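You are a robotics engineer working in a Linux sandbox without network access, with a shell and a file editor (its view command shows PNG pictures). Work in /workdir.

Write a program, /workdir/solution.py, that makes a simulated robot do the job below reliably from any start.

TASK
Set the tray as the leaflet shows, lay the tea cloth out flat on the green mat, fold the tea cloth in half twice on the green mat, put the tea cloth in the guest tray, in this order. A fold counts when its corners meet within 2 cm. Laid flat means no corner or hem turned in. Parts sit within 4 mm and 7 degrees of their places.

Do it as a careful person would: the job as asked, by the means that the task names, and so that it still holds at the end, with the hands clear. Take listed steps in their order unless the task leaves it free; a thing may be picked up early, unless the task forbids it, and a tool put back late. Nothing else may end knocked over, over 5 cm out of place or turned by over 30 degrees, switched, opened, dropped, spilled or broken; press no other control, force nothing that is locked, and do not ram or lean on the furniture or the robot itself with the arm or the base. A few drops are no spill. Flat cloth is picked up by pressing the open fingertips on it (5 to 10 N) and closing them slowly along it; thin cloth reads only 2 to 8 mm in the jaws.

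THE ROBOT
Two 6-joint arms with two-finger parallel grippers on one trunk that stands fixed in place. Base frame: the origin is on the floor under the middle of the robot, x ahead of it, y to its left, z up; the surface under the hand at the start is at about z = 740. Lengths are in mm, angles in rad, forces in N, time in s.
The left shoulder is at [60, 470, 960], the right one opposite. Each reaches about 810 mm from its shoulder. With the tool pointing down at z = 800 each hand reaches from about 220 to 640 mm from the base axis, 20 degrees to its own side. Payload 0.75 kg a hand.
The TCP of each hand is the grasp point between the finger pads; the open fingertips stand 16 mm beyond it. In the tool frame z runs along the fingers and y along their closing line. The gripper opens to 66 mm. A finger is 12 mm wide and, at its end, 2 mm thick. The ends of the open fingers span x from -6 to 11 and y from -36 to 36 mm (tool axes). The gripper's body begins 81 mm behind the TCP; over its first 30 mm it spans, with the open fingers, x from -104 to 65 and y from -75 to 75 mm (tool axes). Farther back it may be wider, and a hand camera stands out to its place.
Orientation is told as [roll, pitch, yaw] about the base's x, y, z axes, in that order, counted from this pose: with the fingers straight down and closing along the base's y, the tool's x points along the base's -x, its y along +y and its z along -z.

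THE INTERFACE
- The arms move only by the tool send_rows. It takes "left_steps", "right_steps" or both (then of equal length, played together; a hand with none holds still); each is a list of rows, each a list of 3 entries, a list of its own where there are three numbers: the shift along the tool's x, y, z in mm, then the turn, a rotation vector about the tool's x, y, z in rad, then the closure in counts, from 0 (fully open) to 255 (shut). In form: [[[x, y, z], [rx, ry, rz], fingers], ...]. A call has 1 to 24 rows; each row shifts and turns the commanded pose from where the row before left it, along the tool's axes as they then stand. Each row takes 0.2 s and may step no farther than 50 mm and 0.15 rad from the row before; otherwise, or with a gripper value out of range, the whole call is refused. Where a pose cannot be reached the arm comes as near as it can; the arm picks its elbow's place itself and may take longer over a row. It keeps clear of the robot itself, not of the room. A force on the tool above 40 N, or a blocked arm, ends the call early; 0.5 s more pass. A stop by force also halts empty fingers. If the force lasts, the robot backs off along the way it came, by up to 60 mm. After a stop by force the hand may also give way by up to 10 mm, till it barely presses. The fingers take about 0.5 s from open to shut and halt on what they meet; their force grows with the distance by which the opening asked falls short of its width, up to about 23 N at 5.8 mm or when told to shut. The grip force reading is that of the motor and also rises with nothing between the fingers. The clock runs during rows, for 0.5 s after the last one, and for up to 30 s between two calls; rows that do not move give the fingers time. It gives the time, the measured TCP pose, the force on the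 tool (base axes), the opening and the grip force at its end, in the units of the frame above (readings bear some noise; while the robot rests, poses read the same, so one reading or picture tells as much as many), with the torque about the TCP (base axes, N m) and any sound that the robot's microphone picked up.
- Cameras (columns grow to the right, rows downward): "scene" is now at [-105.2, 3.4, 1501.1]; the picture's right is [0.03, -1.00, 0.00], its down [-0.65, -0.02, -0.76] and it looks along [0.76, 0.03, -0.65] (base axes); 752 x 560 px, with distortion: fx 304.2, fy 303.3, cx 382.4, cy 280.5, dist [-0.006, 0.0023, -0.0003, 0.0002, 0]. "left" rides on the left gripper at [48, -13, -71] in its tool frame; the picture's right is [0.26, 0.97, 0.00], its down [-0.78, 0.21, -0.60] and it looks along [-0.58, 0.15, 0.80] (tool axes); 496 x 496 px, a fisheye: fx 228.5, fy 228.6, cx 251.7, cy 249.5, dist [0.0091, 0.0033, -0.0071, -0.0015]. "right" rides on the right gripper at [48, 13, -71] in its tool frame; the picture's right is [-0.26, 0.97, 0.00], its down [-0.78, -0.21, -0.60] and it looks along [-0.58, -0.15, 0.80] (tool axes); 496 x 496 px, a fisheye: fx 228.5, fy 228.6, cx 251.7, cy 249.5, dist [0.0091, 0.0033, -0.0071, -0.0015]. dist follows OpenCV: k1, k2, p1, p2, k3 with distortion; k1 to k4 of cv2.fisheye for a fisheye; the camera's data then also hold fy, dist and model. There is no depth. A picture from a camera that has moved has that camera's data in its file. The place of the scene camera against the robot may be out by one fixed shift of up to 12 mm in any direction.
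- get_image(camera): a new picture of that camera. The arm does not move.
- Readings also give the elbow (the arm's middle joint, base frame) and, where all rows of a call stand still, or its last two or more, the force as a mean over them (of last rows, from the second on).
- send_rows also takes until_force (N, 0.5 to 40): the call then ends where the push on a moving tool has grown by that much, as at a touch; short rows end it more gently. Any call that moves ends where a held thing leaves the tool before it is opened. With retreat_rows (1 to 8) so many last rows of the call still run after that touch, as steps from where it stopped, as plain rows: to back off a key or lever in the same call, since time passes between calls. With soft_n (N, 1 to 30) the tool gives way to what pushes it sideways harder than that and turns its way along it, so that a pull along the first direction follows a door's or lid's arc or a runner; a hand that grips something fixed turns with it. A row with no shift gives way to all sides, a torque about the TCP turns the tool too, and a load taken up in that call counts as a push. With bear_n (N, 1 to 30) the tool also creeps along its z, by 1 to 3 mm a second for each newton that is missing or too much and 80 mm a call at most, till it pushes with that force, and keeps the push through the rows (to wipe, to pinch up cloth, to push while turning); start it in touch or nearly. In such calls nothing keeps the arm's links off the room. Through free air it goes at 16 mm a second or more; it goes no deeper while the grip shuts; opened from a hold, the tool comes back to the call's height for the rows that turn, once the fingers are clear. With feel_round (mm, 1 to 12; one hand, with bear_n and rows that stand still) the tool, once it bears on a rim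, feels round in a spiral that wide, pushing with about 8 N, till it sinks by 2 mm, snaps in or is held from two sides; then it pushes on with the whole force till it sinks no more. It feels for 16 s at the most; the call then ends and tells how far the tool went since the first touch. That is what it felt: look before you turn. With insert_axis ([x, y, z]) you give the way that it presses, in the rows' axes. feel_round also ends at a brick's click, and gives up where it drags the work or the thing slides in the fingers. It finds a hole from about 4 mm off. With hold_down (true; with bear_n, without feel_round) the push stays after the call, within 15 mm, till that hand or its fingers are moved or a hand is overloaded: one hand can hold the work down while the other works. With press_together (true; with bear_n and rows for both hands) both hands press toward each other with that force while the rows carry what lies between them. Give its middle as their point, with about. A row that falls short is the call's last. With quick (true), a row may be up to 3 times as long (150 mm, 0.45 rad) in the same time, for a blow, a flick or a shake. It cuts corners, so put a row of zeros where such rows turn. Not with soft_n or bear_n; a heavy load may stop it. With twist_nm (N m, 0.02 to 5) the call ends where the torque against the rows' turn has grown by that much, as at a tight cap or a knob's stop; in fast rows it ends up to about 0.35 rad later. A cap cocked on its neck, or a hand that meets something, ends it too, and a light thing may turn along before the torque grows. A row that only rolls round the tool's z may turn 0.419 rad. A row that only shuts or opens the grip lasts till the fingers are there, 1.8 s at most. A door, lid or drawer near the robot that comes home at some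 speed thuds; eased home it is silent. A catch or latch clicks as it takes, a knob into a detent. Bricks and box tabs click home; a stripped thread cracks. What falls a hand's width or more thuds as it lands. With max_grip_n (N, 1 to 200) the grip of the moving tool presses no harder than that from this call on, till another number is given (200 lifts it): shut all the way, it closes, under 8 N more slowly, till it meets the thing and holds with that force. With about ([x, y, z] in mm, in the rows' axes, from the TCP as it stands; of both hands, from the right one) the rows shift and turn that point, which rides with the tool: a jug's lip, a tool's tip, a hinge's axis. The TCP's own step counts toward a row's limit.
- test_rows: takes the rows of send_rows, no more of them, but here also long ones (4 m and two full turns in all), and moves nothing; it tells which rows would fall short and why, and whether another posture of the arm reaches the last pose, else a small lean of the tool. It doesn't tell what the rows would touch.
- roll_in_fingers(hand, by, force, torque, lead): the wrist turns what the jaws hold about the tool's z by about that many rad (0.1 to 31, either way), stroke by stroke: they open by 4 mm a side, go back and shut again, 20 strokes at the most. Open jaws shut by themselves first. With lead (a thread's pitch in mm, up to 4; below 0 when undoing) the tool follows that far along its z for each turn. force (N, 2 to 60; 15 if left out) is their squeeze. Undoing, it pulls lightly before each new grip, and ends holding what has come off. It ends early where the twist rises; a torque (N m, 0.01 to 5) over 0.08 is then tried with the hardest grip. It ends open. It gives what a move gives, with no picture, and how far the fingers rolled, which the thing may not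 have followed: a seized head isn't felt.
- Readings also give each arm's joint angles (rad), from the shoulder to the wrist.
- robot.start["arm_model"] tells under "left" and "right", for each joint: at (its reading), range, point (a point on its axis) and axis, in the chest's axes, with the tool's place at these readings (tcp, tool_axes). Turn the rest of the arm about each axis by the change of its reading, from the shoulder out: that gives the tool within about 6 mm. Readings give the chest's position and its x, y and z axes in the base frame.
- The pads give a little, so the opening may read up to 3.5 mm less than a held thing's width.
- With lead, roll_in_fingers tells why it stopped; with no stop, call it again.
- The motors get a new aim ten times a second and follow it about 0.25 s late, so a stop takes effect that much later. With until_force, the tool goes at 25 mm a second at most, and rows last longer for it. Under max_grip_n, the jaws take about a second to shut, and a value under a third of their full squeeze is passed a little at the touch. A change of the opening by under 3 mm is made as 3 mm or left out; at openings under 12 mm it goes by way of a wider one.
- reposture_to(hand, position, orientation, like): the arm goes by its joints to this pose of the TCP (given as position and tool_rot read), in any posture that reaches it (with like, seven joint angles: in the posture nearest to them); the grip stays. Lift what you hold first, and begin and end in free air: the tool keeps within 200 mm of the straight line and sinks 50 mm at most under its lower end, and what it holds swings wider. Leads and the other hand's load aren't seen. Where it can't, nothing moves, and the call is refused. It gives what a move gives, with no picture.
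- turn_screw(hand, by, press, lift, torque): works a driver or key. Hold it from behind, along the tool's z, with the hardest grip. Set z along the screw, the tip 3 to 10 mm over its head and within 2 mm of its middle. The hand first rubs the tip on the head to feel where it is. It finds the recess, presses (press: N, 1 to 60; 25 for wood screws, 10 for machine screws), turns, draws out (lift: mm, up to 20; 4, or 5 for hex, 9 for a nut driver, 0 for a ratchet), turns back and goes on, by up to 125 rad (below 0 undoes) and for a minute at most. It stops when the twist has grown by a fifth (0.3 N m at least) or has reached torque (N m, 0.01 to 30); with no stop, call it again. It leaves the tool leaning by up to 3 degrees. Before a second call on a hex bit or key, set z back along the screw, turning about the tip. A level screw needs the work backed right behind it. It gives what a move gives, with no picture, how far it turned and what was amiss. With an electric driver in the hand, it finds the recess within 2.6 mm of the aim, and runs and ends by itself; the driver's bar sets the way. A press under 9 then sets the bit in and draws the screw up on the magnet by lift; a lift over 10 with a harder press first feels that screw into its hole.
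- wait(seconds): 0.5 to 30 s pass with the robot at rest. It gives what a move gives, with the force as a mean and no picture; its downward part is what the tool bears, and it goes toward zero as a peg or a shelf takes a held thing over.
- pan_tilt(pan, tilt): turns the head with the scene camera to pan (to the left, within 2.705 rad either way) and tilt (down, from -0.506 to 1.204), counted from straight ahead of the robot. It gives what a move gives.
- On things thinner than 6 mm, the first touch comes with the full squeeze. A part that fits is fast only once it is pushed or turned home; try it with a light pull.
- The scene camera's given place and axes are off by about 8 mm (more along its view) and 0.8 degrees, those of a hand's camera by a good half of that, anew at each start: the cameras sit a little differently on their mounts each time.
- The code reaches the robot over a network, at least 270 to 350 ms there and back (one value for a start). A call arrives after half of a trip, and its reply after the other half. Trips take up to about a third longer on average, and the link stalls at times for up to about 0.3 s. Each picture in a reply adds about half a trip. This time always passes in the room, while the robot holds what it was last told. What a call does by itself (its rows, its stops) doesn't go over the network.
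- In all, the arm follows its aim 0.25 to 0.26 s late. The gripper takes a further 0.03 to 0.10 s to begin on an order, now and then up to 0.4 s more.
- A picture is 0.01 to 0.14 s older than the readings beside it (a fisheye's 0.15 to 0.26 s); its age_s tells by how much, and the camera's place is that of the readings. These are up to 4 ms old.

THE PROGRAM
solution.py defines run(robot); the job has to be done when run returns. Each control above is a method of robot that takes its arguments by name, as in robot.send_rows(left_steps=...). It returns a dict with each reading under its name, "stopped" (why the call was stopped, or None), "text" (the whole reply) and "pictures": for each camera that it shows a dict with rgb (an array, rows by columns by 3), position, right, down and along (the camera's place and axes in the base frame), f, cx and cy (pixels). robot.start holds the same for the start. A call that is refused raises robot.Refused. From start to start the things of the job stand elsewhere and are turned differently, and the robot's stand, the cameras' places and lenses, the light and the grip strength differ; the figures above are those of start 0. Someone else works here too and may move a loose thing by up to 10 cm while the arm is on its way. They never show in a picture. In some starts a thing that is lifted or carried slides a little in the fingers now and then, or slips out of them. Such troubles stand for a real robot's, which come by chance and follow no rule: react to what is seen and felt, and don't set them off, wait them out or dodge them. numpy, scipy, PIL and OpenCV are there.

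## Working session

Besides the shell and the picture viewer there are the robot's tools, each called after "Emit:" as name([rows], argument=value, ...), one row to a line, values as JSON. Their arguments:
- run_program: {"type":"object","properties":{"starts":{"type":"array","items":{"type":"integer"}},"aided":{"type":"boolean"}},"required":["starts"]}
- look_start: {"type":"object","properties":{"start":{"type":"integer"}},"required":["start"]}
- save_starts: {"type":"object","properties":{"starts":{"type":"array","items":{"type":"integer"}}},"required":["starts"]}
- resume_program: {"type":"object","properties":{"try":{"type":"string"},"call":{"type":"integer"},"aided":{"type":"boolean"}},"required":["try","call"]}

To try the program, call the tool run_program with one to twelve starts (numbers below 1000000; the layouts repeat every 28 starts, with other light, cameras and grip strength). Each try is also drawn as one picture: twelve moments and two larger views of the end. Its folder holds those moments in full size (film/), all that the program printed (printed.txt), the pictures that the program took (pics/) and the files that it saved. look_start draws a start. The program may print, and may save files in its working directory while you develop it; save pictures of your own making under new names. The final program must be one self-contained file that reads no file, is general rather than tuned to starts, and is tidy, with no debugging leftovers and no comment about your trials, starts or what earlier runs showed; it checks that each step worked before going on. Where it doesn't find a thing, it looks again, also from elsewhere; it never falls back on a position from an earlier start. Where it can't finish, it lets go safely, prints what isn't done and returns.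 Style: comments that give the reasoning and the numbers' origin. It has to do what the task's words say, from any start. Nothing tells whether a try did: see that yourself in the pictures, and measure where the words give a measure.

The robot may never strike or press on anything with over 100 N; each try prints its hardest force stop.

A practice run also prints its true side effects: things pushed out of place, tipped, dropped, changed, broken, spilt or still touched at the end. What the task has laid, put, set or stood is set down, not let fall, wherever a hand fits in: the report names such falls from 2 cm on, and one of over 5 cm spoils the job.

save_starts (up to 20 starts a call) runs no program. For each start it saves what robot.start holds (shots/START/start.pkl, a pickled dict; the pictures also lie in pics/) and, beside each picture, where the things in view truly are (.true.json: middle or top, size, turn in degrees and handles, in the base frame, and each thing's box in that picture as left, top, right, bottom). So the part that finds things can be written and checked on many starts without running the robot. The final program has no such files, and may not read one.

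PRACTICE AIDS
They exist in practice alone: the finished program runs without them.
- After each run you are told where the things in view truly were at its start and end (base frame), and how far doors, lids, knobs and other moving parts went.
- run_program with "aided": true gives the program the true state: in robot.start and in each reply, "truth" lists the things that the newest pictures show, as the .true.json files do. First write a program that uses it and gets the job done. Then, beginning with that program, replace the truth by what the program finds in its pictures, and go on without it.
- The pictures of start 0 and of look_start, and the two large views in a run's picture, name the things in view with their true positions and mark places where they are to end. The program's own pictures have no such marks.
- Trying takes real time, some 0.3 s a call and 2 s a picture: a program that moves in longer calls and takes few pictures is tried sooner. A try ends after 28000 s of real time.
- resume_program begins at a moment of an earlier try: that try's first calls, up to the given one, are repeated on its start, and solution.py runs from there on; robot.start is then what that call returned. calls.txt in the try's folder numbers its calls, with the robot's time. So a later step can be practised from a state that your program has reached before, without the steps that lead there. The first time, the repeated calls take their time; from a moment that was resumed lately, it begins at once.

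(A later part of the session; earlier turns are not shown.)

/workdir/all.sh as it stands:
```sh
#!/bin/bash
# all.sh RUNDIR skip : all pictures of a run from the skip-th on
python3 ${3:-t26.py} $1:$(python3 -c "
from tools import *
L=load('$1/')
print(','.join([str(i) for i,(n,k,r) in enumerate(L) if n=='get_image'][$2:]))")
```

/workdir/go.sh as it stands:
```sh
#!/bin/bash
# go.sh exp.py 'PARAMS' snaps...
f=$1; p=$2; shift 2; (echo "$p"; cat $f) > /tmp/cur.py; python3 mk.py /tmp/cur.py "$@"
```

```bash
cd /workdir; cat runs/104*/out.txt; ./all.sh 104_start14 5
```

```text
[87] RESUME 085_start14:87
[89] SURVEY in t 205 area 0.96 lack 0.8 1.00 749.00 [[301, 99, 741], [310, -199, 741], [601, -196, 744], [601, 100, 743]] [298, 296, 300, 291, 421, 417]
[89] SNAP
[89] > first_fold
[93] aim off [0.1, 0.2]
[95] press ('l', 'x -0.0 y 0.7 z 0.9 roll -0.1 tilt 0 F 7 up -2') ('r', 'x 1.2 y -1.2 z 1.5 roll -0.2 tilt 0 F 8 up -2')
[98] pinched [2.3, 2.3] [[329.0, 101.0, 741.0], [337.0, -198.0, 741.0], [576.0, -196.0, 744.0], [569.0, 103.0, 743.0]]
[101] {'left': np.float64(-5.976553577960402), 'right': np.float64(3.6567949658596746)}
[105] > recover the hands would touch each other
[105] trying again: the hands would touch each other
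[113] SURVEY recover t 276 area 0.48 box 322 154 0.52 765.00 [[250, -202, 741], [550, -201, 741], [558, -176, 741], [274, -190, 741]] [300, 284, 27, 26, 309, 276]
[113] SNAP
[113] > hang_and_lay True True {'left': [252.0, -205.0], 'right': [545.0, -202.0]}
[124] pinched [2.3, 0.0] [[271.0, -205.0, 741.0], [534.0, -209.0, 742.0], [547.0, -182.0, 741.0], [283.0, -189.0, 751.0]]
[132] pinched [4.3] [[278.0, -201.0, 749.0], [520.0, -209.0, 774.0], [524.0, -193.0, 754.0], [292.0, -185.0, 754.0]]
[145] SURVEY hang_and_lay t 356 area 0.45 box 184 283 0.45 776.00 [[325, 83, 741], [313, -183, 741], [343, -192, 741], [369, -48, 741]] [266, 146, 138, 31, 276, 146]
[145] SNAP
[145] > hang_and_lay True True {'left': [320.0, 83.0], 'right': [311.0, -184.0]}
[156] pinched [2.6, 3.4] [[328.0, 75.0, 781.0], [311.0, -170.0, 760.0], [336.0, -170.0, 746.0], [370.0, -48.0, 746.0]]
[169] SURVEY hang_and_lay t 424 area 0.45 box 191 283 0.44 775.00 [[321, 78, 745], [300, -174, 741], [342, -197, 741], [408, -93, 741]] [253, 123, 192, 48, 276, 135]
[169] SNAP
[169] > hang_and_lay False True {'left': [443.0, 68.0], 'right': [422.0, -217.0]}
[180] pinched [0.0, 3.4] [[311.0, 82.0, 746.0], [323.0, -212.0, 741.0], [353.0, -203.0, 741.0], [401.0, -88.0, 741.0]]
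[189] pinched [2.2] [[334.0, 88.0, 742.0], [322.0, -211.0, 741.0], [353.0, -203.0, 741.0], [393.0, -85.0, 741.0]]
[198] SURVEY hang_and_lay t 497 area 0.39 box 164 302 0.42 778.00 [[531, 86, 742], [499, -184, 741], [535, -194, 741], [471, 18, 746]] [272, 221, 91, 37, 280, 204]
[198] SNAP
[198] > hang_and_lay True False {'left': [529.0, 83.0], 'right': [497.0, -184.0]}
[210] STOP stopped in row 4 (right hand): the held thing left the tool; the commanded pose is now the measured one
[210] > recover a move was stopped in row 4 (right hand): the held thing left the tool
[210] trying again: a move was stopped in row 4 (right hand): the held thing left the tool
[214] SURVEY recover t 530 area 0.39 box 166 293 0.43 774.00 [[512, 71, 754], [498, -183, 741], [531, -185, 741], [469, 17, 746]] [254, 211, 69, 33, 257, 202]
[214] SNAP
[214] > hang_and_lay True False {'left': [513.0, 67.0], 'right': [497.0, -183.0]}
[223] pinched [2.6, 2.5] [[505.0, 52.0, 770.0], [497.0, -177.0, 767.0], [524.0, -167.0, 753.0], [475.0, 26.0, 746.0]]
[225] STOP stopped in row 4 (right hand): the force on the tool changed by as much as was asked; the commanded pose now l
[234] SURVEY hang_and_lay t 595 area 0.78 box 281 297 0.83 769.00 [[324, 93, 754], [304, -170, 742], [586, -191, 745], [527, 80, 741]] [264, 277, 203, 283, 386, 335]
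[234] SNAP
[234] > hang_and_lay True True {'left': [308.0, -171.0], 'right': [585.0, -190.0]}
[246] pinched [2.5, 2.4] [[312.0, 95.0, 755.0], [336.0, -158.0, 749.0], [579.0, -182.0, 771.0], [544.0, 79.0, 741.0]]
[260] SURVEY hang_and_lay t 673 area 0.83 lack 5.7 0.88 767.00 [[587, 122, 750], [345, 81, 741], [315, -183, 748], [597, -173, 741]] [245, 282, 295, 266, 409, 358]
[260] SNAP
[266] > stroke {'left': ([351.0, 65.0], [-31.0, 24.0]), 'right': ([579.0, -154.0], [21.0, -15.0])}
[268] SURVEY stroke t 695 area 0.82 lack 6.2 0.86 756.00 [[574, 118, 748], [325, 76, 741], [326, -181, 748], [614, -172, 741]] [253, 288, 293, 257, 388, 381]
[268] SNAP
[274] > stroke {'left': ([563.0, 101.0], [14.0, 1.0]), 'right': ([342.0, -162.0], [-9.0, -38.0])}
[276] SURVEY stroke t 717 area 0.88 lack 3.7 0.92 755.00 [[586, 115, 743], [327, 58, 741], [318, -217, 745], [608, -179, 741]] [265, 292, 295, 275, 427, 368]
[276] SNAP
[281] > stroke {'left': ([320.0, 38.0], [-18.0, 24.0]), 'right': ([589.0, -163.0], [17.0, -14.0])}
[283] SURVEY stroke t 737 area 0.85 lack 5.0 0.89 755.00 [[573, 116, 742], [320, 72, 741], [322, -194, 747], [613, -176, 741]] [257, 292, 295, 266, 399, 384]
[283] SNAP
[287] > stroke {'left': ([382.0, 44.0], [-3.0, 26.0]), 'right': ([408.0, -167.0], [3.0, -26.0])}
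[289] SURVEY stroke t 757 area 0.86 lack 4.5 0.90 756.00 [[569, 122, 743], [319, 68, 742], [319, -204, 747], [604, -167, 741]] [256, 287, 291, 272, 411, 369]
[289] SNAP
[296] > stroke {'left': ([308.0, 47.0], [-3.0, 19.0]), 'right': ([584.0, -152.0], [22.0, -17.0])}
[298] SURVEY stroke t 780 area 0.86 lack 4.4 0.90 755.00 [[579, 123, 742], [326, 74, 741], [328, -193, 748], [619, -171, 741]] [258, 292, 297, 267, 404, 382]
[298] SNAP
[298] > hang_and_lay True True {'left': [578.0, 120.0], 'right': [294.0, 72.0]}
[308] pinched [1.7, 2.9] [[564.0, 117.0, 757.0], [315.0, 57.0, 758.0], [320.0, -182.0, 748.0], [613.0, -169.0, 741.0]]
[320] SURVEY hang_and_lay t 838 area 0.88 lack 3.9 0.92 760.00 [[327, 88, 750], [327, -160, 750], [579, -225, 748], [612, 69, 741]] [248, 296, 286, 260, 402, 366]
[320] SNAP
[327] > stroke {'left': ([592.0, 53.0], [19.0, 9.0]), 'right': ([337.0, -163.0], [-29.0, -21.0])}
[330] SURVEY stroke t 863 area 0.87 lack 4.3 0.90 757.00 [[331, 87, 755], [316, -162, 751], [564, -224, 748], [625, 61, 741]] [249, 291, 295, 256, 389, 381]
[330] SNAP
[335] > stroke {'left': ([341.0, -145.0], [-26.0, 4.0]), 'right': ([552.0, -175.0], [26.0, -4.0])}
[338] SURVEY stroke t 886 area 0.87 lack 4.4 0.90 759.00 [[331, 88, 754], [321, -164, 751], [582, -215, 749], [621, 59, 741]] [252, 277, 291, 266, 393, 374]
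[338] SNAP
[347] > stroke {'left': ([600.0, 43.0], [13.0, 15.0]), 'right': ([333.0, -169.0], [-23.0, -17.0])}
[350] SURVEY stroke t 913 area 0.88 lack 3.8 0.92 756.00 [[332, 86, 755], [313, -161, 749], [568, -227, 749], [626, 58, 741]] [248, 291, 295, 263, 392, 382]
[350] SNAP
[358] > stroke {'left': ([342.0, -149.0], [-24.0, 3.0]), 'right': ([557.0, -180.0], [24.0, -3.0])}
[361] SURVEY stroke t 940 area 0.88 lack 3.8 0.91 756.00 [[333, 86, 755], [316, -161, 749], [577, -221, 749], [625, 58, 741]] [248, 283, 293, 268, 392, 379]
[361] SNAP
[366] > stroke {'left': ([343.0, -150.0], [-22.0, 3.0]), 'right': ([562.0, -178.0], [22.0, -3.0])}
[369] SURVEY stroke t 964 area 0.87 lack 4.0 0.91 760.00 [[333, 87, 755], [320, -160, 749], [582, -220, 749], [625, 58, 741]] [247, 281, 293, 269, 395, 375]
[369] SNAP
[369] > hang_and_lay True True {'left': [625.0, 60.0], 'right': [333.0, 89.0]}
[384] pinched [2.5, 2.8] [[353.0, 97.0, 775.0], [323.0, -155.0, 749.0], [581.0, -221.0, 749.0], [609.0, 45.0, 744.0]]
[397] SURVEY hang_and_lay t 1036 area 0.86 box 293 297 0.88 755.00 [[313, -209, 750], [560, -188, 748], [596, 78, 750], [357, 41, 742]] [248, 242, 254, 268, 403, 306]
[397] SNAP
[397] > hang_and_lay False True {'left': [600.0, 78.0], 'right': [589.0, -188.0]}
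[410] pinched [2.2, 0.0] [[319.0, -211.0, 750.0], [576.0, -175.0, 750.0], [595.0, 58.0, 746.0], [357.0, 41.0, 742.0]]
[420] pinched [4.0] [[323.0, -215.0, 750.0], [570.0, -167.0, 766.0], [590.0, 48.0, 748.0], [357.0, 41.0, 741.0]]
[431] SURVEY hang_and_lay t 1117 area 0.86 lack 5.3 0.91 761.00 [[367, -222, 757], [616, -177, 751], [630, 81, 752], [366, 37, 741]] [253, 268, 259, 258, 401, 329]
[431] SNAP
[437] > stroke {'left': ([369.0, 30.0], [-40.0, 25.0]), 'right': ([611.0, -168.0], [15.0, -28.0])}
[439] SURVEY stroke t 1140 area 0.83 lack 5.7 0.86 757.00 [[369, -211, 756], [621, -176, 757], [617, 77, 750], [355, 45, 741]] [254, 264, 256, 253, 380, 346]
[439] SNAP
[444] > stroke {'left': ([604.0, 62.0], [-9.0, 23.0]), 'right': ([395.0, -194.0], [-44.0, -25.0])}
[446] SURVEY stroke t 1162 area 0.85 lack 5.0 0.89 761.00 [[329, -226, 750], [591, -176, 755], [605, 95, 744], [348, 41, 741]] [267, 263, 268, 271, 423, 326]
[446] SNAP
[451] > stroke {'left': ([350.0, 33.0], [-28.0, 23.0]), 'right': ([591.0, -167.0], [27.0, -20.0])}
[453] SURVEY stroke t 1183 area 0.88 lack 3.8 0.92 759.00 [[349, -209, 752], [606, -178, 759], [605, 90, 747], [337, 56, 741]] [259, 270, 265, 268, 394, 357]
[453] SNAP
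[459] > stroke {'left': ([590.0, 75.0], [3.0, 17.0]), 'right': ([373.0, -191.0], [-20.0, -18.0])}
[461] SURVEY stroke t 1205 area 0.92 lack 3.0 0.95 755.00 [[329, -222, 749], [602, -181, 753], [605, 100, 744], [335, 50, 741]] [276, 275, 272, 281, 424, 353]
[461] SNAP
[466] > stroke {'left': ([337.0, 39.0], [-19.0, 20.0]), 'right': ([590.0, -172.0], [24.0, -14.0])}
[468] SURVEY stroke t 1226 area 0.94 lack 1.7 0.97 754.00 [[332, -207, 749], [616, -174, 754], [599, 107, 746], [323, 64, 741]] [286, 279, 271, 282, 412, 377]
[468] SNAP
[474] > stroke {'left': ([326.0, 54.0], [-10.0, 14.0]), 'right': ([606.0, -170.0], [13.0, -6.0])}
[476] SURVEY stroke t 1247 area 0.90 lack 2.9 0.94 754.00 [[343, -198, 750], [625, -168, 754], [598, 111, 746], [329, 67, 741]] [284, 273, 265, 280, 401, 378]
[476] SNAP
[476] > hang_and_lay True True {'left': [598.0, 115.0], 'right': [313.0, 71.0]}
[486] pinched [2.4, 2.2] [[334.0, -184.0, 750.0], [617.0, -166.0, 754.0], [576.0, 108.0, 746.0], [334.0, 49.0, 741.0]]
[499] SURVEY hang_and_lay t 1316 area 0.90 box 300 297 0.95 757.00 [[571, -222, 751], [588, 63, 752], [327, 97, 744], [316, -168, 741]] [286, 265, 261, 263, 402, 357]
[499] SNAP
[499] > hang_and_lay True True {'left': [292.0, -149.0], 'right': [579.0, -222.0]}
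[512] pinched [2.0, 2.4] [[556.0, -226.0, 770.0], [589.0, 44.0, 752.0], [318.0, 91.0, 744.0], [326.0, -161.0, 741.0]]
[523] SURVEY hang_and_lay t 1387 area 0.88 box 290 304 0.92 762.00 [[309, -199, 751], [578, -153, 752], [560, 122, 745], [357, 33, 743]] [273, 222, 237, 276, 407, 289]
[523] SNAP
[523] > hang_and_lay False True {'left': [559.0, 123.0], 'right': [590.0, -160.0]}
[535] pinched [2.4, 3.5] [[320.0, -207.0, 751.0], [576.0, -144.0, 765.0], [552.0, 115.0, 755.0], [361.0, 37.0, 741.0]]
[545] SURVEY hang_and_lay t 1449 area 0.85 box 282 309 0.89 768.00 [[337, -208, 747], [606, -184, 754], [633, 75, 745], [383, 47, 742]] [270, 252, 259, 260, 410, 321]
[545] SNAP
[545] > hang_and_lay True True {'left': [631.0, 74.0], 'right': [354.0, 52.0]}
[557] pinched [2.2, 1.9] [[332.0, -192.0, 747.0], [606.0, -182.0, 754.0], [605.0, 68.0, 741.0], [389.0, 43.0, 741.0]]
[570] SURVEY hang_and_lay t 1519 area 0.90 lack 4.5 0.94 764.00 [[549, -242, 751], [575, 43, 752], [309, 93, 742], [304, -145, 741]] [286, 238, 264, 271, 412, 330]
[570] SNAP
[575] > stroke {'left': ([568.0, 40.0], [41.0, 16.0]), 'right': ([312.0, -152.0], [-6.0, -31.0])}
[578] SURVEY stroke t 1542 area 0.88 lack 3.7 0.92 752.00 [[570, -235, 752], [606, 44, 750], [341, 78, 742], [312, -179, 741]] [281, 259, 264, 267, 388, 369]
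[578] SNAP
[584] > stroke {'left': ([356.0, 61.0], [-15.0, 16.0]), 'right': ([565.0, -216.0], [17.0, -11.0])}
[586] SURVEY stroke t 1563 area 0.93 lack 1.8 0.97 751.00 [[586, -237, 742], [601, 47, 750], [334, 95, 743], [313, -180, 741]] [284, 276, 279, 271, 417, 367]
[586] SNAP
[593] > stroke {'left': ([594.0, 45.0], [16.0, 7.0]), 'right': ([328.0, -184.0], [-17.0, -7.0])}
[596] SURVEY stroke t 1588 area 0.91 lack 2.8 0.95 751.00 [[573, -240, 745], [608, 42, 750], [343, 91, 743], [310, -177, 741]] [284, 270, 270, 269, 403, 370]
[596] SNAP
[600] > stroke {'left': ([357.0, 72.0], [-14.0, 6.0]), 'right': ([562.0, -220.0], [19.0, -4.0])}
[602] SURVEY stroke t 1606 area 0.93 lack 1.9 0.97 751.00 [[593, -235, 744], [601, 49, 750], [334, 93, 743], [318, -182, 741]] [284, 275, 280, 271, 418, 365]
[602] SNAP
[610] > stroke {'left': ([595.0, 47.0], [16.0, 10.0]), 'right': ([333.0, -187.0], [-17.0, -7.0])}
[613] SURVEY stroke t 1632 area 0.93 lack 1.7 0.97 751.00 [[588, -238, 744], [614, 48, 750], [347, 98, 743], [318, -174, 741]] [287, 274, 277, 272, 413, 370]
[613] SNAP
[621] > stroke {'left': ([609.0, 46.0], [13.0, 6.0]), 'right': ([333.0, -179.0], [-15.0, -9.0])}
[624] SURVEY stroke t 1657 area 0.90 lack 3.0 0.94 750.00 [[580, -240, 745], [622, 41, 750], [357, 94, 743], [318, -171, 741]] [284, 268, 271, 270, 402, 371]
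[624] SNAP
[624] > hang_and_lay True True {'left': [313.0, -190.0], 'right': [582.0, -235.0]}
[637] pinched [2.2, 2.2] [[586.0, -229.0, 768.0], [610.0, 33.0, 750.0], [354.0, 95.0, 743.0], [336.0, -165.0, 741.0]]
[648] > recover the tea cloth would not lie flat
[648] trying again: the tea cloth would not lie flat
[653] SURVEY recover t 1729 area 0.91 box 296 299 0.95 751.00 [[314, -174, 744], [593, -150, 751], [598, 120, 743], [344, 84, 741]] [280, 257, 260, 270, 409, 342]
[653] SNAP
[653] > hang_and_lay True True {'left': [317.0, -174.0], 'right': [613.0, -156.0]}
[667] pinched [2.6, 2.9] [[339.0, -155.0, 768.0], [592.0, -148.0, 766.0], [608.0, 106.0, 743.0], [345.0, 81.0, 741.0]]
[689] SURVEY hang_and_lay t 1837 area 0.68 box 224 305 0.70 767.00 [[331, 71, 759], [343, -201, 757], [517, -241, 743], [527, 30, 741]] [272, 271, 200, 179, 363, 295]
[689] SNAP
[689] > hang_and_lay True True {'left': [339.0, 73.0], 'right': [364.0, -230.0]}
[699] pinched [2.0, 2.2] [[334.0, 53.0, 785.0], [344.0, -199.0, 757.0], [499.0, -247.0, 744.0], [528.0, 26.0, 741.0]]
[712] SURVEY hang_and_lay t 1900 area 0.68 box 291 282 0.71 776.00 [[307, 102, 748], [290, -132, 741], [401, -245, 741], [535, -19, 741]] [235, 263, 258, 158, 360, 270]
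[712] SNAP
[712] > hang_and_lay False True {'left': [307.0, 104.0], 'right': [556.0, -40.0]}
[723] pinched [2.2, 2.2] [[300.0, 90.0, 773.0], [290.0, -132.0, 741.0], [433.0, -246.0, 741.0], [532.0, -36.0, 741.0]]
[733] SURVEY hang_and_lay t 1959 area 0.89 box 315 295 0.93 764.00 [[633, 101, 754], [359, 58, 755], [366, -215, 743], [608, -166, 750]] [277, 247, 268, 273, 414, 335]
[733] SNAP
[733] > hang_and_lay True True {'left': [641.0, 100.0], 'right': [350.0, 58.0]}
[744] pinched [1.6, 2.5] [[604.0, 97.0, 753.0], [365.0, 39.0, 760.0], [353.0, -195.0, 742.0], [607.0, -164.0, 746.0]]
[757] SURVEY hang_and_lay t 2025 area 0.89 box 290 297 0.93 756.00 [[312, 65, 745], [303, -187, 749], [550, -255, 742], [579, 21, 741]] [252, 278, 271, 256, 399, 346]
[757] SNAP
[757] > hang_and_lay False True {'left': [579.0, 37.0], 'right': [546.0, -255.0]}
[767] pinched [2.3, 3.1] [[323.0, 82.0, 742.0], [309.0, -190.0, 749.0], [550.0, -252.0, 771.0], [564.0, 16.0, 741.0]]
[781] SURVEY hang_and_lay t 2094 area 0.90 box 288 303 0.94 755.00 [[366, 117, 741], [374, -160, 750], [634, -204, 747], [619, 63, 743]] [277, 267, 259, 264, 418, 331]
[781] SNAP
[781] > hang_and_lay True True {'left': [370.0, 117.0], 'right': [370.0, -173.0]}
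[790] pinched [2.2, 3.1] [[375.0, 108.0, 754.0], [372.0, -155.0, 770.0], [626.0, -208.0, 745.0], [619.0, 63.0, 742.0]]
[801] SURVEY hang_and_lay t 2156 area 0.19 box 154 158 0.29 991.00 [[265, 613, 964], [263, 648, 751], [300, 403, 771], [290, 613, 754]] [35, 210, 25, 248, 213, 44]
[801] SNAP
[801] > draw_out False
[810] pinched [4.7] [[324.0, 409.0, 762.0], [273.0, 638.0, 709.0], [304.0, 401.0, 762.0], [301.0, 611.0, 716.0]]
[817] SURVEY draw_out t 2203 area 0.24 box 206 147 0.32 993.00 [[258, 607, 977], [237, 580, 748], [444, 430, 743], [295, 556, 767]] [34, 195, 63, 256, 257, 63]
[817] SNAP
[820] > make_room (np.float64(-269.79765266515557), np.float64(-63.79765266515558)) [544.   60.    0.5]
[822] SURVEY room t 2222 area 0.15 box 182 102 0.29 997.00 [[263, 632, 975], [285, 621, 738], [447, 475, 742], [294, 624, 735]] [25, 214, 32, 218, 242, 9]
[822] SNAP
[822] > draw_out False
[826] > recover a corner of the tea cloth is not where it was
[826] trying again: a corner of the tea cloth is not where it was
[830] > recover the tea cloth is not to be seen
[830] trying again: the tea cloth is not to be seen
[834] > recover the tea cloth is not to be seen
[834] trying again: the tea cloth is not to be seen
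[838] > recover the tea cloth is not to be seen
[838] trying again: the tea cloth is not to be seen
[842] > recover the tea cloth is not to be seen
[842] trying again: the tea cloth is not to be seen
[846] > recover the tea cloth is not to be seen
[846] trying again: the tea cloth is not to be seen
[850] > recover the tea cloth is not to be seen
[850] trying again: the tea cloth is not to be seen
[854] > recover the tea cloth is not to be seen
[854] trying again: the tea cloth is not to be seen
[858] > recover the tea cloth is not to be seen
[858] trying again: the tea cloth is not to be seen
[862] > recover the tea cloth is not to be seen
[862] trying again: the tea cloth is not to be seen
[866] > recover the tea cloth is not to be seen
[866] trying again: the tea cloth is not to be seen
[870] > recover the tea cloth is not to be seen
[870] trying again: the tea cloth is not to be seen
[874] > recover the tea cloth is not to be seen
[874] trying again: the tea cloth is not to be seen
[878] > recover the tea cloth is not to be seen
[878] trying again: the tea cloth is not to be seen
[882] > recover the tea cloth is not to be seen
[882] trying again: the tea cloth is not to be seen
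[886] > recover the tea cloth is not to be seen
[886] trying again: the tea cloth is not to be seen
[890] > recover the tea cloth is not to be seen
[890] trying again: the tea cloth is not to be seen
[894] > recover the tea cloth is not to be seen
[894] trying again: the tea cloth is not to be seen
[898] > recover the tea cloth is not to be seen
[898] trying again: the tea cloth is not to be seen
[900] Traceback (most recent call last):
  File "solution.py", line 2462, in go
    try: f(Rec(robot))
         ~^^^^^^^^^^^^
  File "solution.py", line 2587, in run
    A,extra=resume(robot); J=job(A,extra); J.fold_and_stow()
                                           ~~~~~~~~~~~~~~~^^
  File "solution.py", line 2422, in fold_and_stow
    raise Trouble("the tea cloth is not folded and in the tray")
<run_path>.Trouble: the tea cloth is not folded and in the tray

[900] real 3954.20
```

View /workdir/v/a.png

```text
read_image /workdir/v/a.png failed: ret.returncode=1, ret.stderr=b'convert: the picture is 1600x10800 pixels; each side may be at most 4096\n'
```

```bash
cd /workdir && wc -l src/*.py && cat b.sh && cat devhead.py && cat exp/common2.py
```

```text
   155 src/10_geometry.py
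   162 src/20_pictures.py
   194 src/30_calibration.py
   325 src/40_arms.py
   114 src/50_room.py
   126 src/60_seeing_parts.py
   320 src/65_setting.py
   137 src/70_seeing_cloth.py
   264 src/80_cloth.py
   278 src/82_spreading.py
   236 src/84_folding.py
   115 src/86_cloth.py
  2426 total
#!/bin/bash
# b.sh eNN 'PARAMS' snaps...
e=$1; p=$2; shift 2; cat exp/common2.py exp/$e.py > /tmp/e.py; ./go.sh /tmp/e.py "$p" "$@" 2>&1 | tail -3; python3 -m pyflakes solution.py 2>/dev/null | grep -i undefined

# ---- dev harness
import pickle as _pk, sys as _sys, time as _time, traceback as _tb, base64 as _b64
np.set_printoptions(precision=1,suppress=True,linewidth=220)
LOG=[]; _OUT=[]
def P(*a):
    _OUT.append('[%d] '%(len(LOG)-1+OFFSET[0])+' '.join(('%.2f'%x if isinstance(x,float) else str(x)) for x in a))
OFFSET=[0]
class Rec:
    def __init__(s,robot): s._r=robot; s.start=robot.start; s.Refused=robot.Refused; LOG.append(('start',None,robot.start))
    def __getattr__(s,n):
        def f(**k):
            r=getattr(s._r,n)(**k); LOG.append((n,k,r))
            if r.get('stopped'): P('STOP',r['stopped'][:110])
            for l in r['text'].split('\n'):
                if 'reach' in l or 'sound' in l or 'short' in l: P('TEXT',l[:160])
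            return r
        return f
def truth(name,arms=None):
    for n,k,r in LOG[::-1]:
        for t in r.get('truth') or []:
            if t['name']==name: return t
def tomine(arms,p):
    m=np.array(truth('green mat')['top'],float); p=np.array(p,float)
    return at(world(arms.calibration.value['mat'],p[...,:2]-m[:2]),p[...,2])
SNAP={}
def snap(arms,**extra):
    d={k:v for k,v in arms.__dict__.items() if k not in('robot','reply','calibration')}
    SNAP[len(LOG)-1+OFFSET[0]]=_pk.dumps((d,arms.calibration.value,dict(extra,gain=arms.calibration.gain))); P('SNAP')
def restore(robot,blob):
    d,v,extra=_pk.loads(_b64.b64decode(blob)); a=Arms.__new__(Arms); a.__dict__.update(d); a.robot=robot
    a.calibration=Calibration(v['mat'],v['tray']); a.calibration.value=v; a.calibration.gain=extra.get('gain',{}); return a,extra
def harness(f):
    def go(robot):
        t=_time.time()
        try: f(Rec(robot))
        except Exception: P(_tb.format_exc())
        finally:
            P('real',_time.time()-t); open('out.txt','w').write('\n'.join(_OUT)+'\n'); _pk.dump(LOG,open('log.pkl','wb')); _pk.dump(SNAP,open('snap.pkl','wb'))
    return go
def cl(A,tag=''):
    A.look('scene'); t=truth('tea cloth'); P('CLOTH',tag,np.array(t['own_corners']).astype(int).tolist(),t['lies_open'],t['top_z'],{k:v for k,v in t.items() if k not in('name','centre','corners','top_z','own_corners','lies_open')}); return tomine(A,t['own_corners'])
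def err(A,h,pose,tag=''): p,R=A.pose(h); P(tag,h,'err',p-pose[0],np.degrees(turn_of(R@pose[1].T)),'F',A.force[h],'w',A.opening[h],A.reply[h+'_grasp_force'],A.reply['time'])

def resume(robot):
    "the snapshot whose left joints are those of robot.start"
    st=robot.start
    if 'left_position' not in st: st=robot.wait(seconds=0.5); OFFSET[1:]=[1]
    a=Arms.__new__(Arms); a.q={}; a.opening={}; a.force={}; a._read(st)
    k=min(BLOBS,key=lambda k:abs(np.array(BLOBS[k][1])-a.q['left']).max()); OFFSET[0]=BLOBS[k][0]; P('RESUME',k)
    A,extra=restore(robot,BLOBS[k][2]); A._read(st); return A,extra
def sides_of(c): c=np.array(c,float)[:,:2]; return norm(c-np.roll(c,-1,0)).round().astype(int).tolist()
def gaps():
    c=np.array(truth('tea cloth')['own_corners'],float); d=[norm(c[i,:2]-c[j,:2]) for i,j in ((0,1),(3,2),(0,3),(1,2),(0,2),(1,3))]
    return np.round(d).astype(int).tolist()
def traced(name):
    def f(self,*a,**k):
        P('>',name,*[x for x in a if isinstance(x,(bool,str,Trouble,np.bool_))],*[{h:c.tip.round().tolist() for h,c in x.items()} for x in a if isinstance(x,dict) and isinstance(list(x.values())[0],Corner)])
        self.last=name; return getattr(Cloth,name)(self,*a,**k)
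    return f
class Dev(Cloth):
    last='in'; stop=False
    def survey(J):
        s=Cloth.survey(J); t=truth('tea cloth'); LOG[-1][1]['survey']=J.last[:6]; c=s.square()
        P('SURVEY',J.last,'t',int(J.arms.reply['time']),'area %.2f'%(s.area/9e4),'lack %.1f'%J.lack_of(s,c) if c else 'box %d %d'%tuple(s.size),t['lies_open'],t['top_z'],np.array(t['own_corners']).astype(int).tolist(),gaps()); snap(J.arms,things=J.room.things)
        if J.arms.reply['time']>globals().get('LIMIT',1e9): raise TimeoutError
        return s
    def bear_down(J,poses,force):
        r=Cloth.bear_down(J,poses,force); A=J.arms
        if J.last[:6] in('first_','second','into_t','out_of'):
            P('press',*[(h[0],'x %.1f y %.1f z %.1f roll %.1f tilt %.0f F %.0f up %.0f'%(*((A.pose(h)[0]-p)@R)[:2],(A.pose(h)[0]-p)[2],np.degrees(A.pose(h)[1][2,1]),np.degrees(np.arccos(-R[2,2])),A.force[h][2],r[h])) for h,(p,R) in poses.items()])
        return r
    def pinch(J,poses,opening,*a,**k):
        if J.last[:6]=='first_':
            C=tomine(J.arms,truth('tea cloth')['own_corners']); P('aim off',[round(float((C[np.argsort(norm(C-p))[:2]].mean(0)-p)@R[:,1]),1) for p,R in poses.values()])
        r=Cloth.pinch(J,poses,opening,*a,**k); P('pinched',[J.arms.opening[h] for h in poses],truth('tea cloth')['own_corners']); return r
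    def strip(J,shape):
        J.measured=None; r=Cloth.strip(J,shape); P('strip',r,J.measured)
        if r is None and J.last in('stroke','first_fold','recover') and J.stop: raise TimeoutError
        return r
    def packet(J,shape,yaw):
        J.measured=None; r=Cloth.packet(J,shape,yaw); b=J.compartment(); P('packet',r,J.measured,'in tray',local(b,shape.outline).min(0),local(b,shape.outline).max(0))
        for h in CLOSE:
            tip=truth('tea cloth')['own_corners'][0]; J.arms.move({h:J.arms.reaching(h,at(np.array(tip)+[-25,-25,0],830.),.8)},opening=66.); J.arms.grip([h],[66.]); J.arms.look(h); LOG[-1][1]['survey']='close'
        if r is None and STOP: raise TimeoutError
        return r
    def make_room(J,shape):
        w=J.free_width(); r=Cloth.make_room(J,shape)
        if r: P('> make_room',w,J.room.things['basket'][0]); J.last='room'
        return r
    def note(J,tag):
        st(J.arms,tag)
        if tag in PICS:
            for h in HANDS: J.arms.look(h); LOG[-1][1]['survey']=tag
    def see_foot(J,goal):
        r=Cloth.see_foot(J,goal); LOG[-1][1]['survey']='foot'; J.arms.look('scene'); C=tomine(J.arms,truth('tea cloth')['own_corners']); P('foot goal',goal,'seen',r,'%.2f'%r[2],'true',C.round().astype(int).tolist(),gaps()[:4]); return r
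    def stroke(J,lines):
        last=J.last; J.last='stroke'; r=Cloth.stroke(J,lines)
        if r: P('> stroke',{h:(np.round(p[0]).tolist(),np.round(p[-1]-p[0]).tolist()) for h,p in lines.items()})
        return r
    def slip_off(J,hands):
        if J.last[:6]!='first_':
            st(J.arms,'down')
            for h in hands: J.arms.look(h); LOG[-1][1]['survey']='down'
        Cloth.slip_off(J,hands)
for n in ('recover','out_of_basket','draw_out','hang_and_lay','first_fold','second_fold','into_tray','slide_packet'): setattr(Dev,n,traced(n))
def job(A,extra={}):
    room=Room(); room.things.update({k:(p,2*(s+r) if OLD else s,t,r) for k,(p,s,t,r) in extra.get('things',{}).items()}); room.put('tray',A.calibration.value['tray'],TRAY_SIZE,TRAY_TOP); return Dev(A,room)
OLD=False; CLOSE=(); STOP=True; PICS=('under','shut')
print=P
def st(A,tag,pics=False):
    A.look('scene'); LOG[-1][1]['survey']=tag; t=truth('tea cloth'); c=tomine(A,t['own_corners']); ps=[A.pose(h)[0] for h in HANDS]
    P(tag,'tips',np.round(ps).astype(int).tolist(),'w',[A.opening[h] for h in HANDS],'C',c.round().astype(int).tolist(),gaps()[:4],t['top_z'])
    if pics: A.look('left'); A.look('right')
    return c
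def tc(A,tag,pics=()):
    A.look('scene'); LOG[-1][1]['survey']=tag; t=truth('tea cloth'); C=tomine(A,t['own_corners'])
    P(tag,[A.pose(h)[0].round().astype(int).tolist() for h in HANDS],[A.opening[h] for h in HANDS],C.round().astype(int).tolist(),gaps()[:4],t['top_z'])
    for h in pics: A.look(h)
    return C
def scoop_axes(yaw,tilt):
    "fingers swung toward yaw, closing in that plane; camera on the right of yaw... "
    return tool_axes(yaw-np.pi/2,tilt,yaw)
def scoop_pose(xy,z,yaw,tilt,w):
    R=scoop_axes(yaw,tilt); up=R[:,1]*np.sign(R[2,1]); return at(xy,z)+up*w/2,R
def tp(A,name):
    t=truth(name); c=tomine(A,t['centre']); c[2]=t['foot_top_z'][0]; return c,t['tilt'],t['foot_top_z'][1]
def ptraced(name):
    def f(self,*a,**k):
        P('>',name,'t',int(self.arms.reply['time']),*[x.name if isinstance(x,Part) else x for x in a if isinstance(x,(str,Part,Trouble))])
        if self.arms.reply['time']>globals().get('LIMIT',1e9): raise TimeoutError
        return getattr(Setting,name)(self,*a,**k)
    return f
_measure=Part.measure
def measure(part,view,spot,rise=1.0,lean=0.02):
    r=_measure(part,view,spot,rise,lean); LOG[-1][1]['survey']=part.name; LOG[-1][1]['guess']=spot; LOG[-1][1]['mode']=(rise,lean); c,tilt,top=tp(ARMS[0],part.name); c[2]=(c[2]+top-part.height)/2
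    P('measure',part.name,(rise,lean),'true',c,'tilt',tilt,'guess',spot-c,'seen',r and (r[0]-c,round(np.degrees(r[1]))),part.inliers)
    if FALLBACK and norm(c-spot)<20 and (r is None or (norm(r[0]-c)>(5 if rise>1 else 4) or lean>.1)): return c,np.radians(tilt)
    return r
FALLBACK=True
Part.measure=measure; ARMS=[]
class DevS(Setting):
    def survey(J,part):
        Setting.survey(J,part); P('survey',{p.name:((s-tp(J.arms,p.name)[0]).round().tolist(),tp(J.arms,p.name)[1]) for p,s in J.spots.items()}); snap(J.arms,things=J.room.things,spots={p.name:s for p,s in J.spots.items()},done=[p.name for p in J.done])
    def check_grip(J,hand,part):
        A=J.arms; A.look(hand); p,R=A.pose(hand); c,tilt,top=tp(A,part.name); P('grip',hand,A.opening[hand],'tilt %.2f'%np.arccos(-R[2,2]),'in hand',(c-p)@R,'part',c,tilt); Setting.check_grip(J,hand,part)
    def release(J,hand,part,spot):
        A=J.arms; A.look(hand); c,tilt,top=tp(A,part.name); P('release',hand,'F',A.force[hand],'off',c-spot,tilt,top); Setting.release(J,hand,part,spot)
for n in ('recover','relay','seat','take','carry'): setattr(DevS,n,ptraced(n))
def setting(A,extra={}):
    ARMS[:]=[A]; room=Room(); room.put('tray',A.calibration.value['tray'],TRAY_SIZE,TRAY_TOP); room.things.update(extra.get('things',{})); J=DevS(A,room); byname={p.name:p for p in PARTS}
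    J.spots={byname[n]:s for n,s in extra.get('spots',{}).items()}; J.done=[byname[n] for n in extra.get('done',[])]; return J
def layout(robot):
    c=[t for t in robot.start['truth'] if t['name']=='bamboo basket']
    return min(BASKETS,key=lambda k:norm(np.array(BASKETS[k])-c[0]['centre'][:2])) if c else 7
BASKETS={0:(418,321),1:(386,236),2:(368,294),3:(369,230),4:(385,255),5:(374,207),6:(383,272),8:(382,160),9:(378,328),10:(401,279),11:(394,220),12:(373,202),13:(379,234),14:(394,307),15:(348,253),16:(390,286),17:(387,272),18:(399,380),19:(368,185),20:(394,311),21:(380,235),22:(363,362),23:(356,79),24:(383,172),25:(348,158),26:(367,235),27:(422,222)}
```

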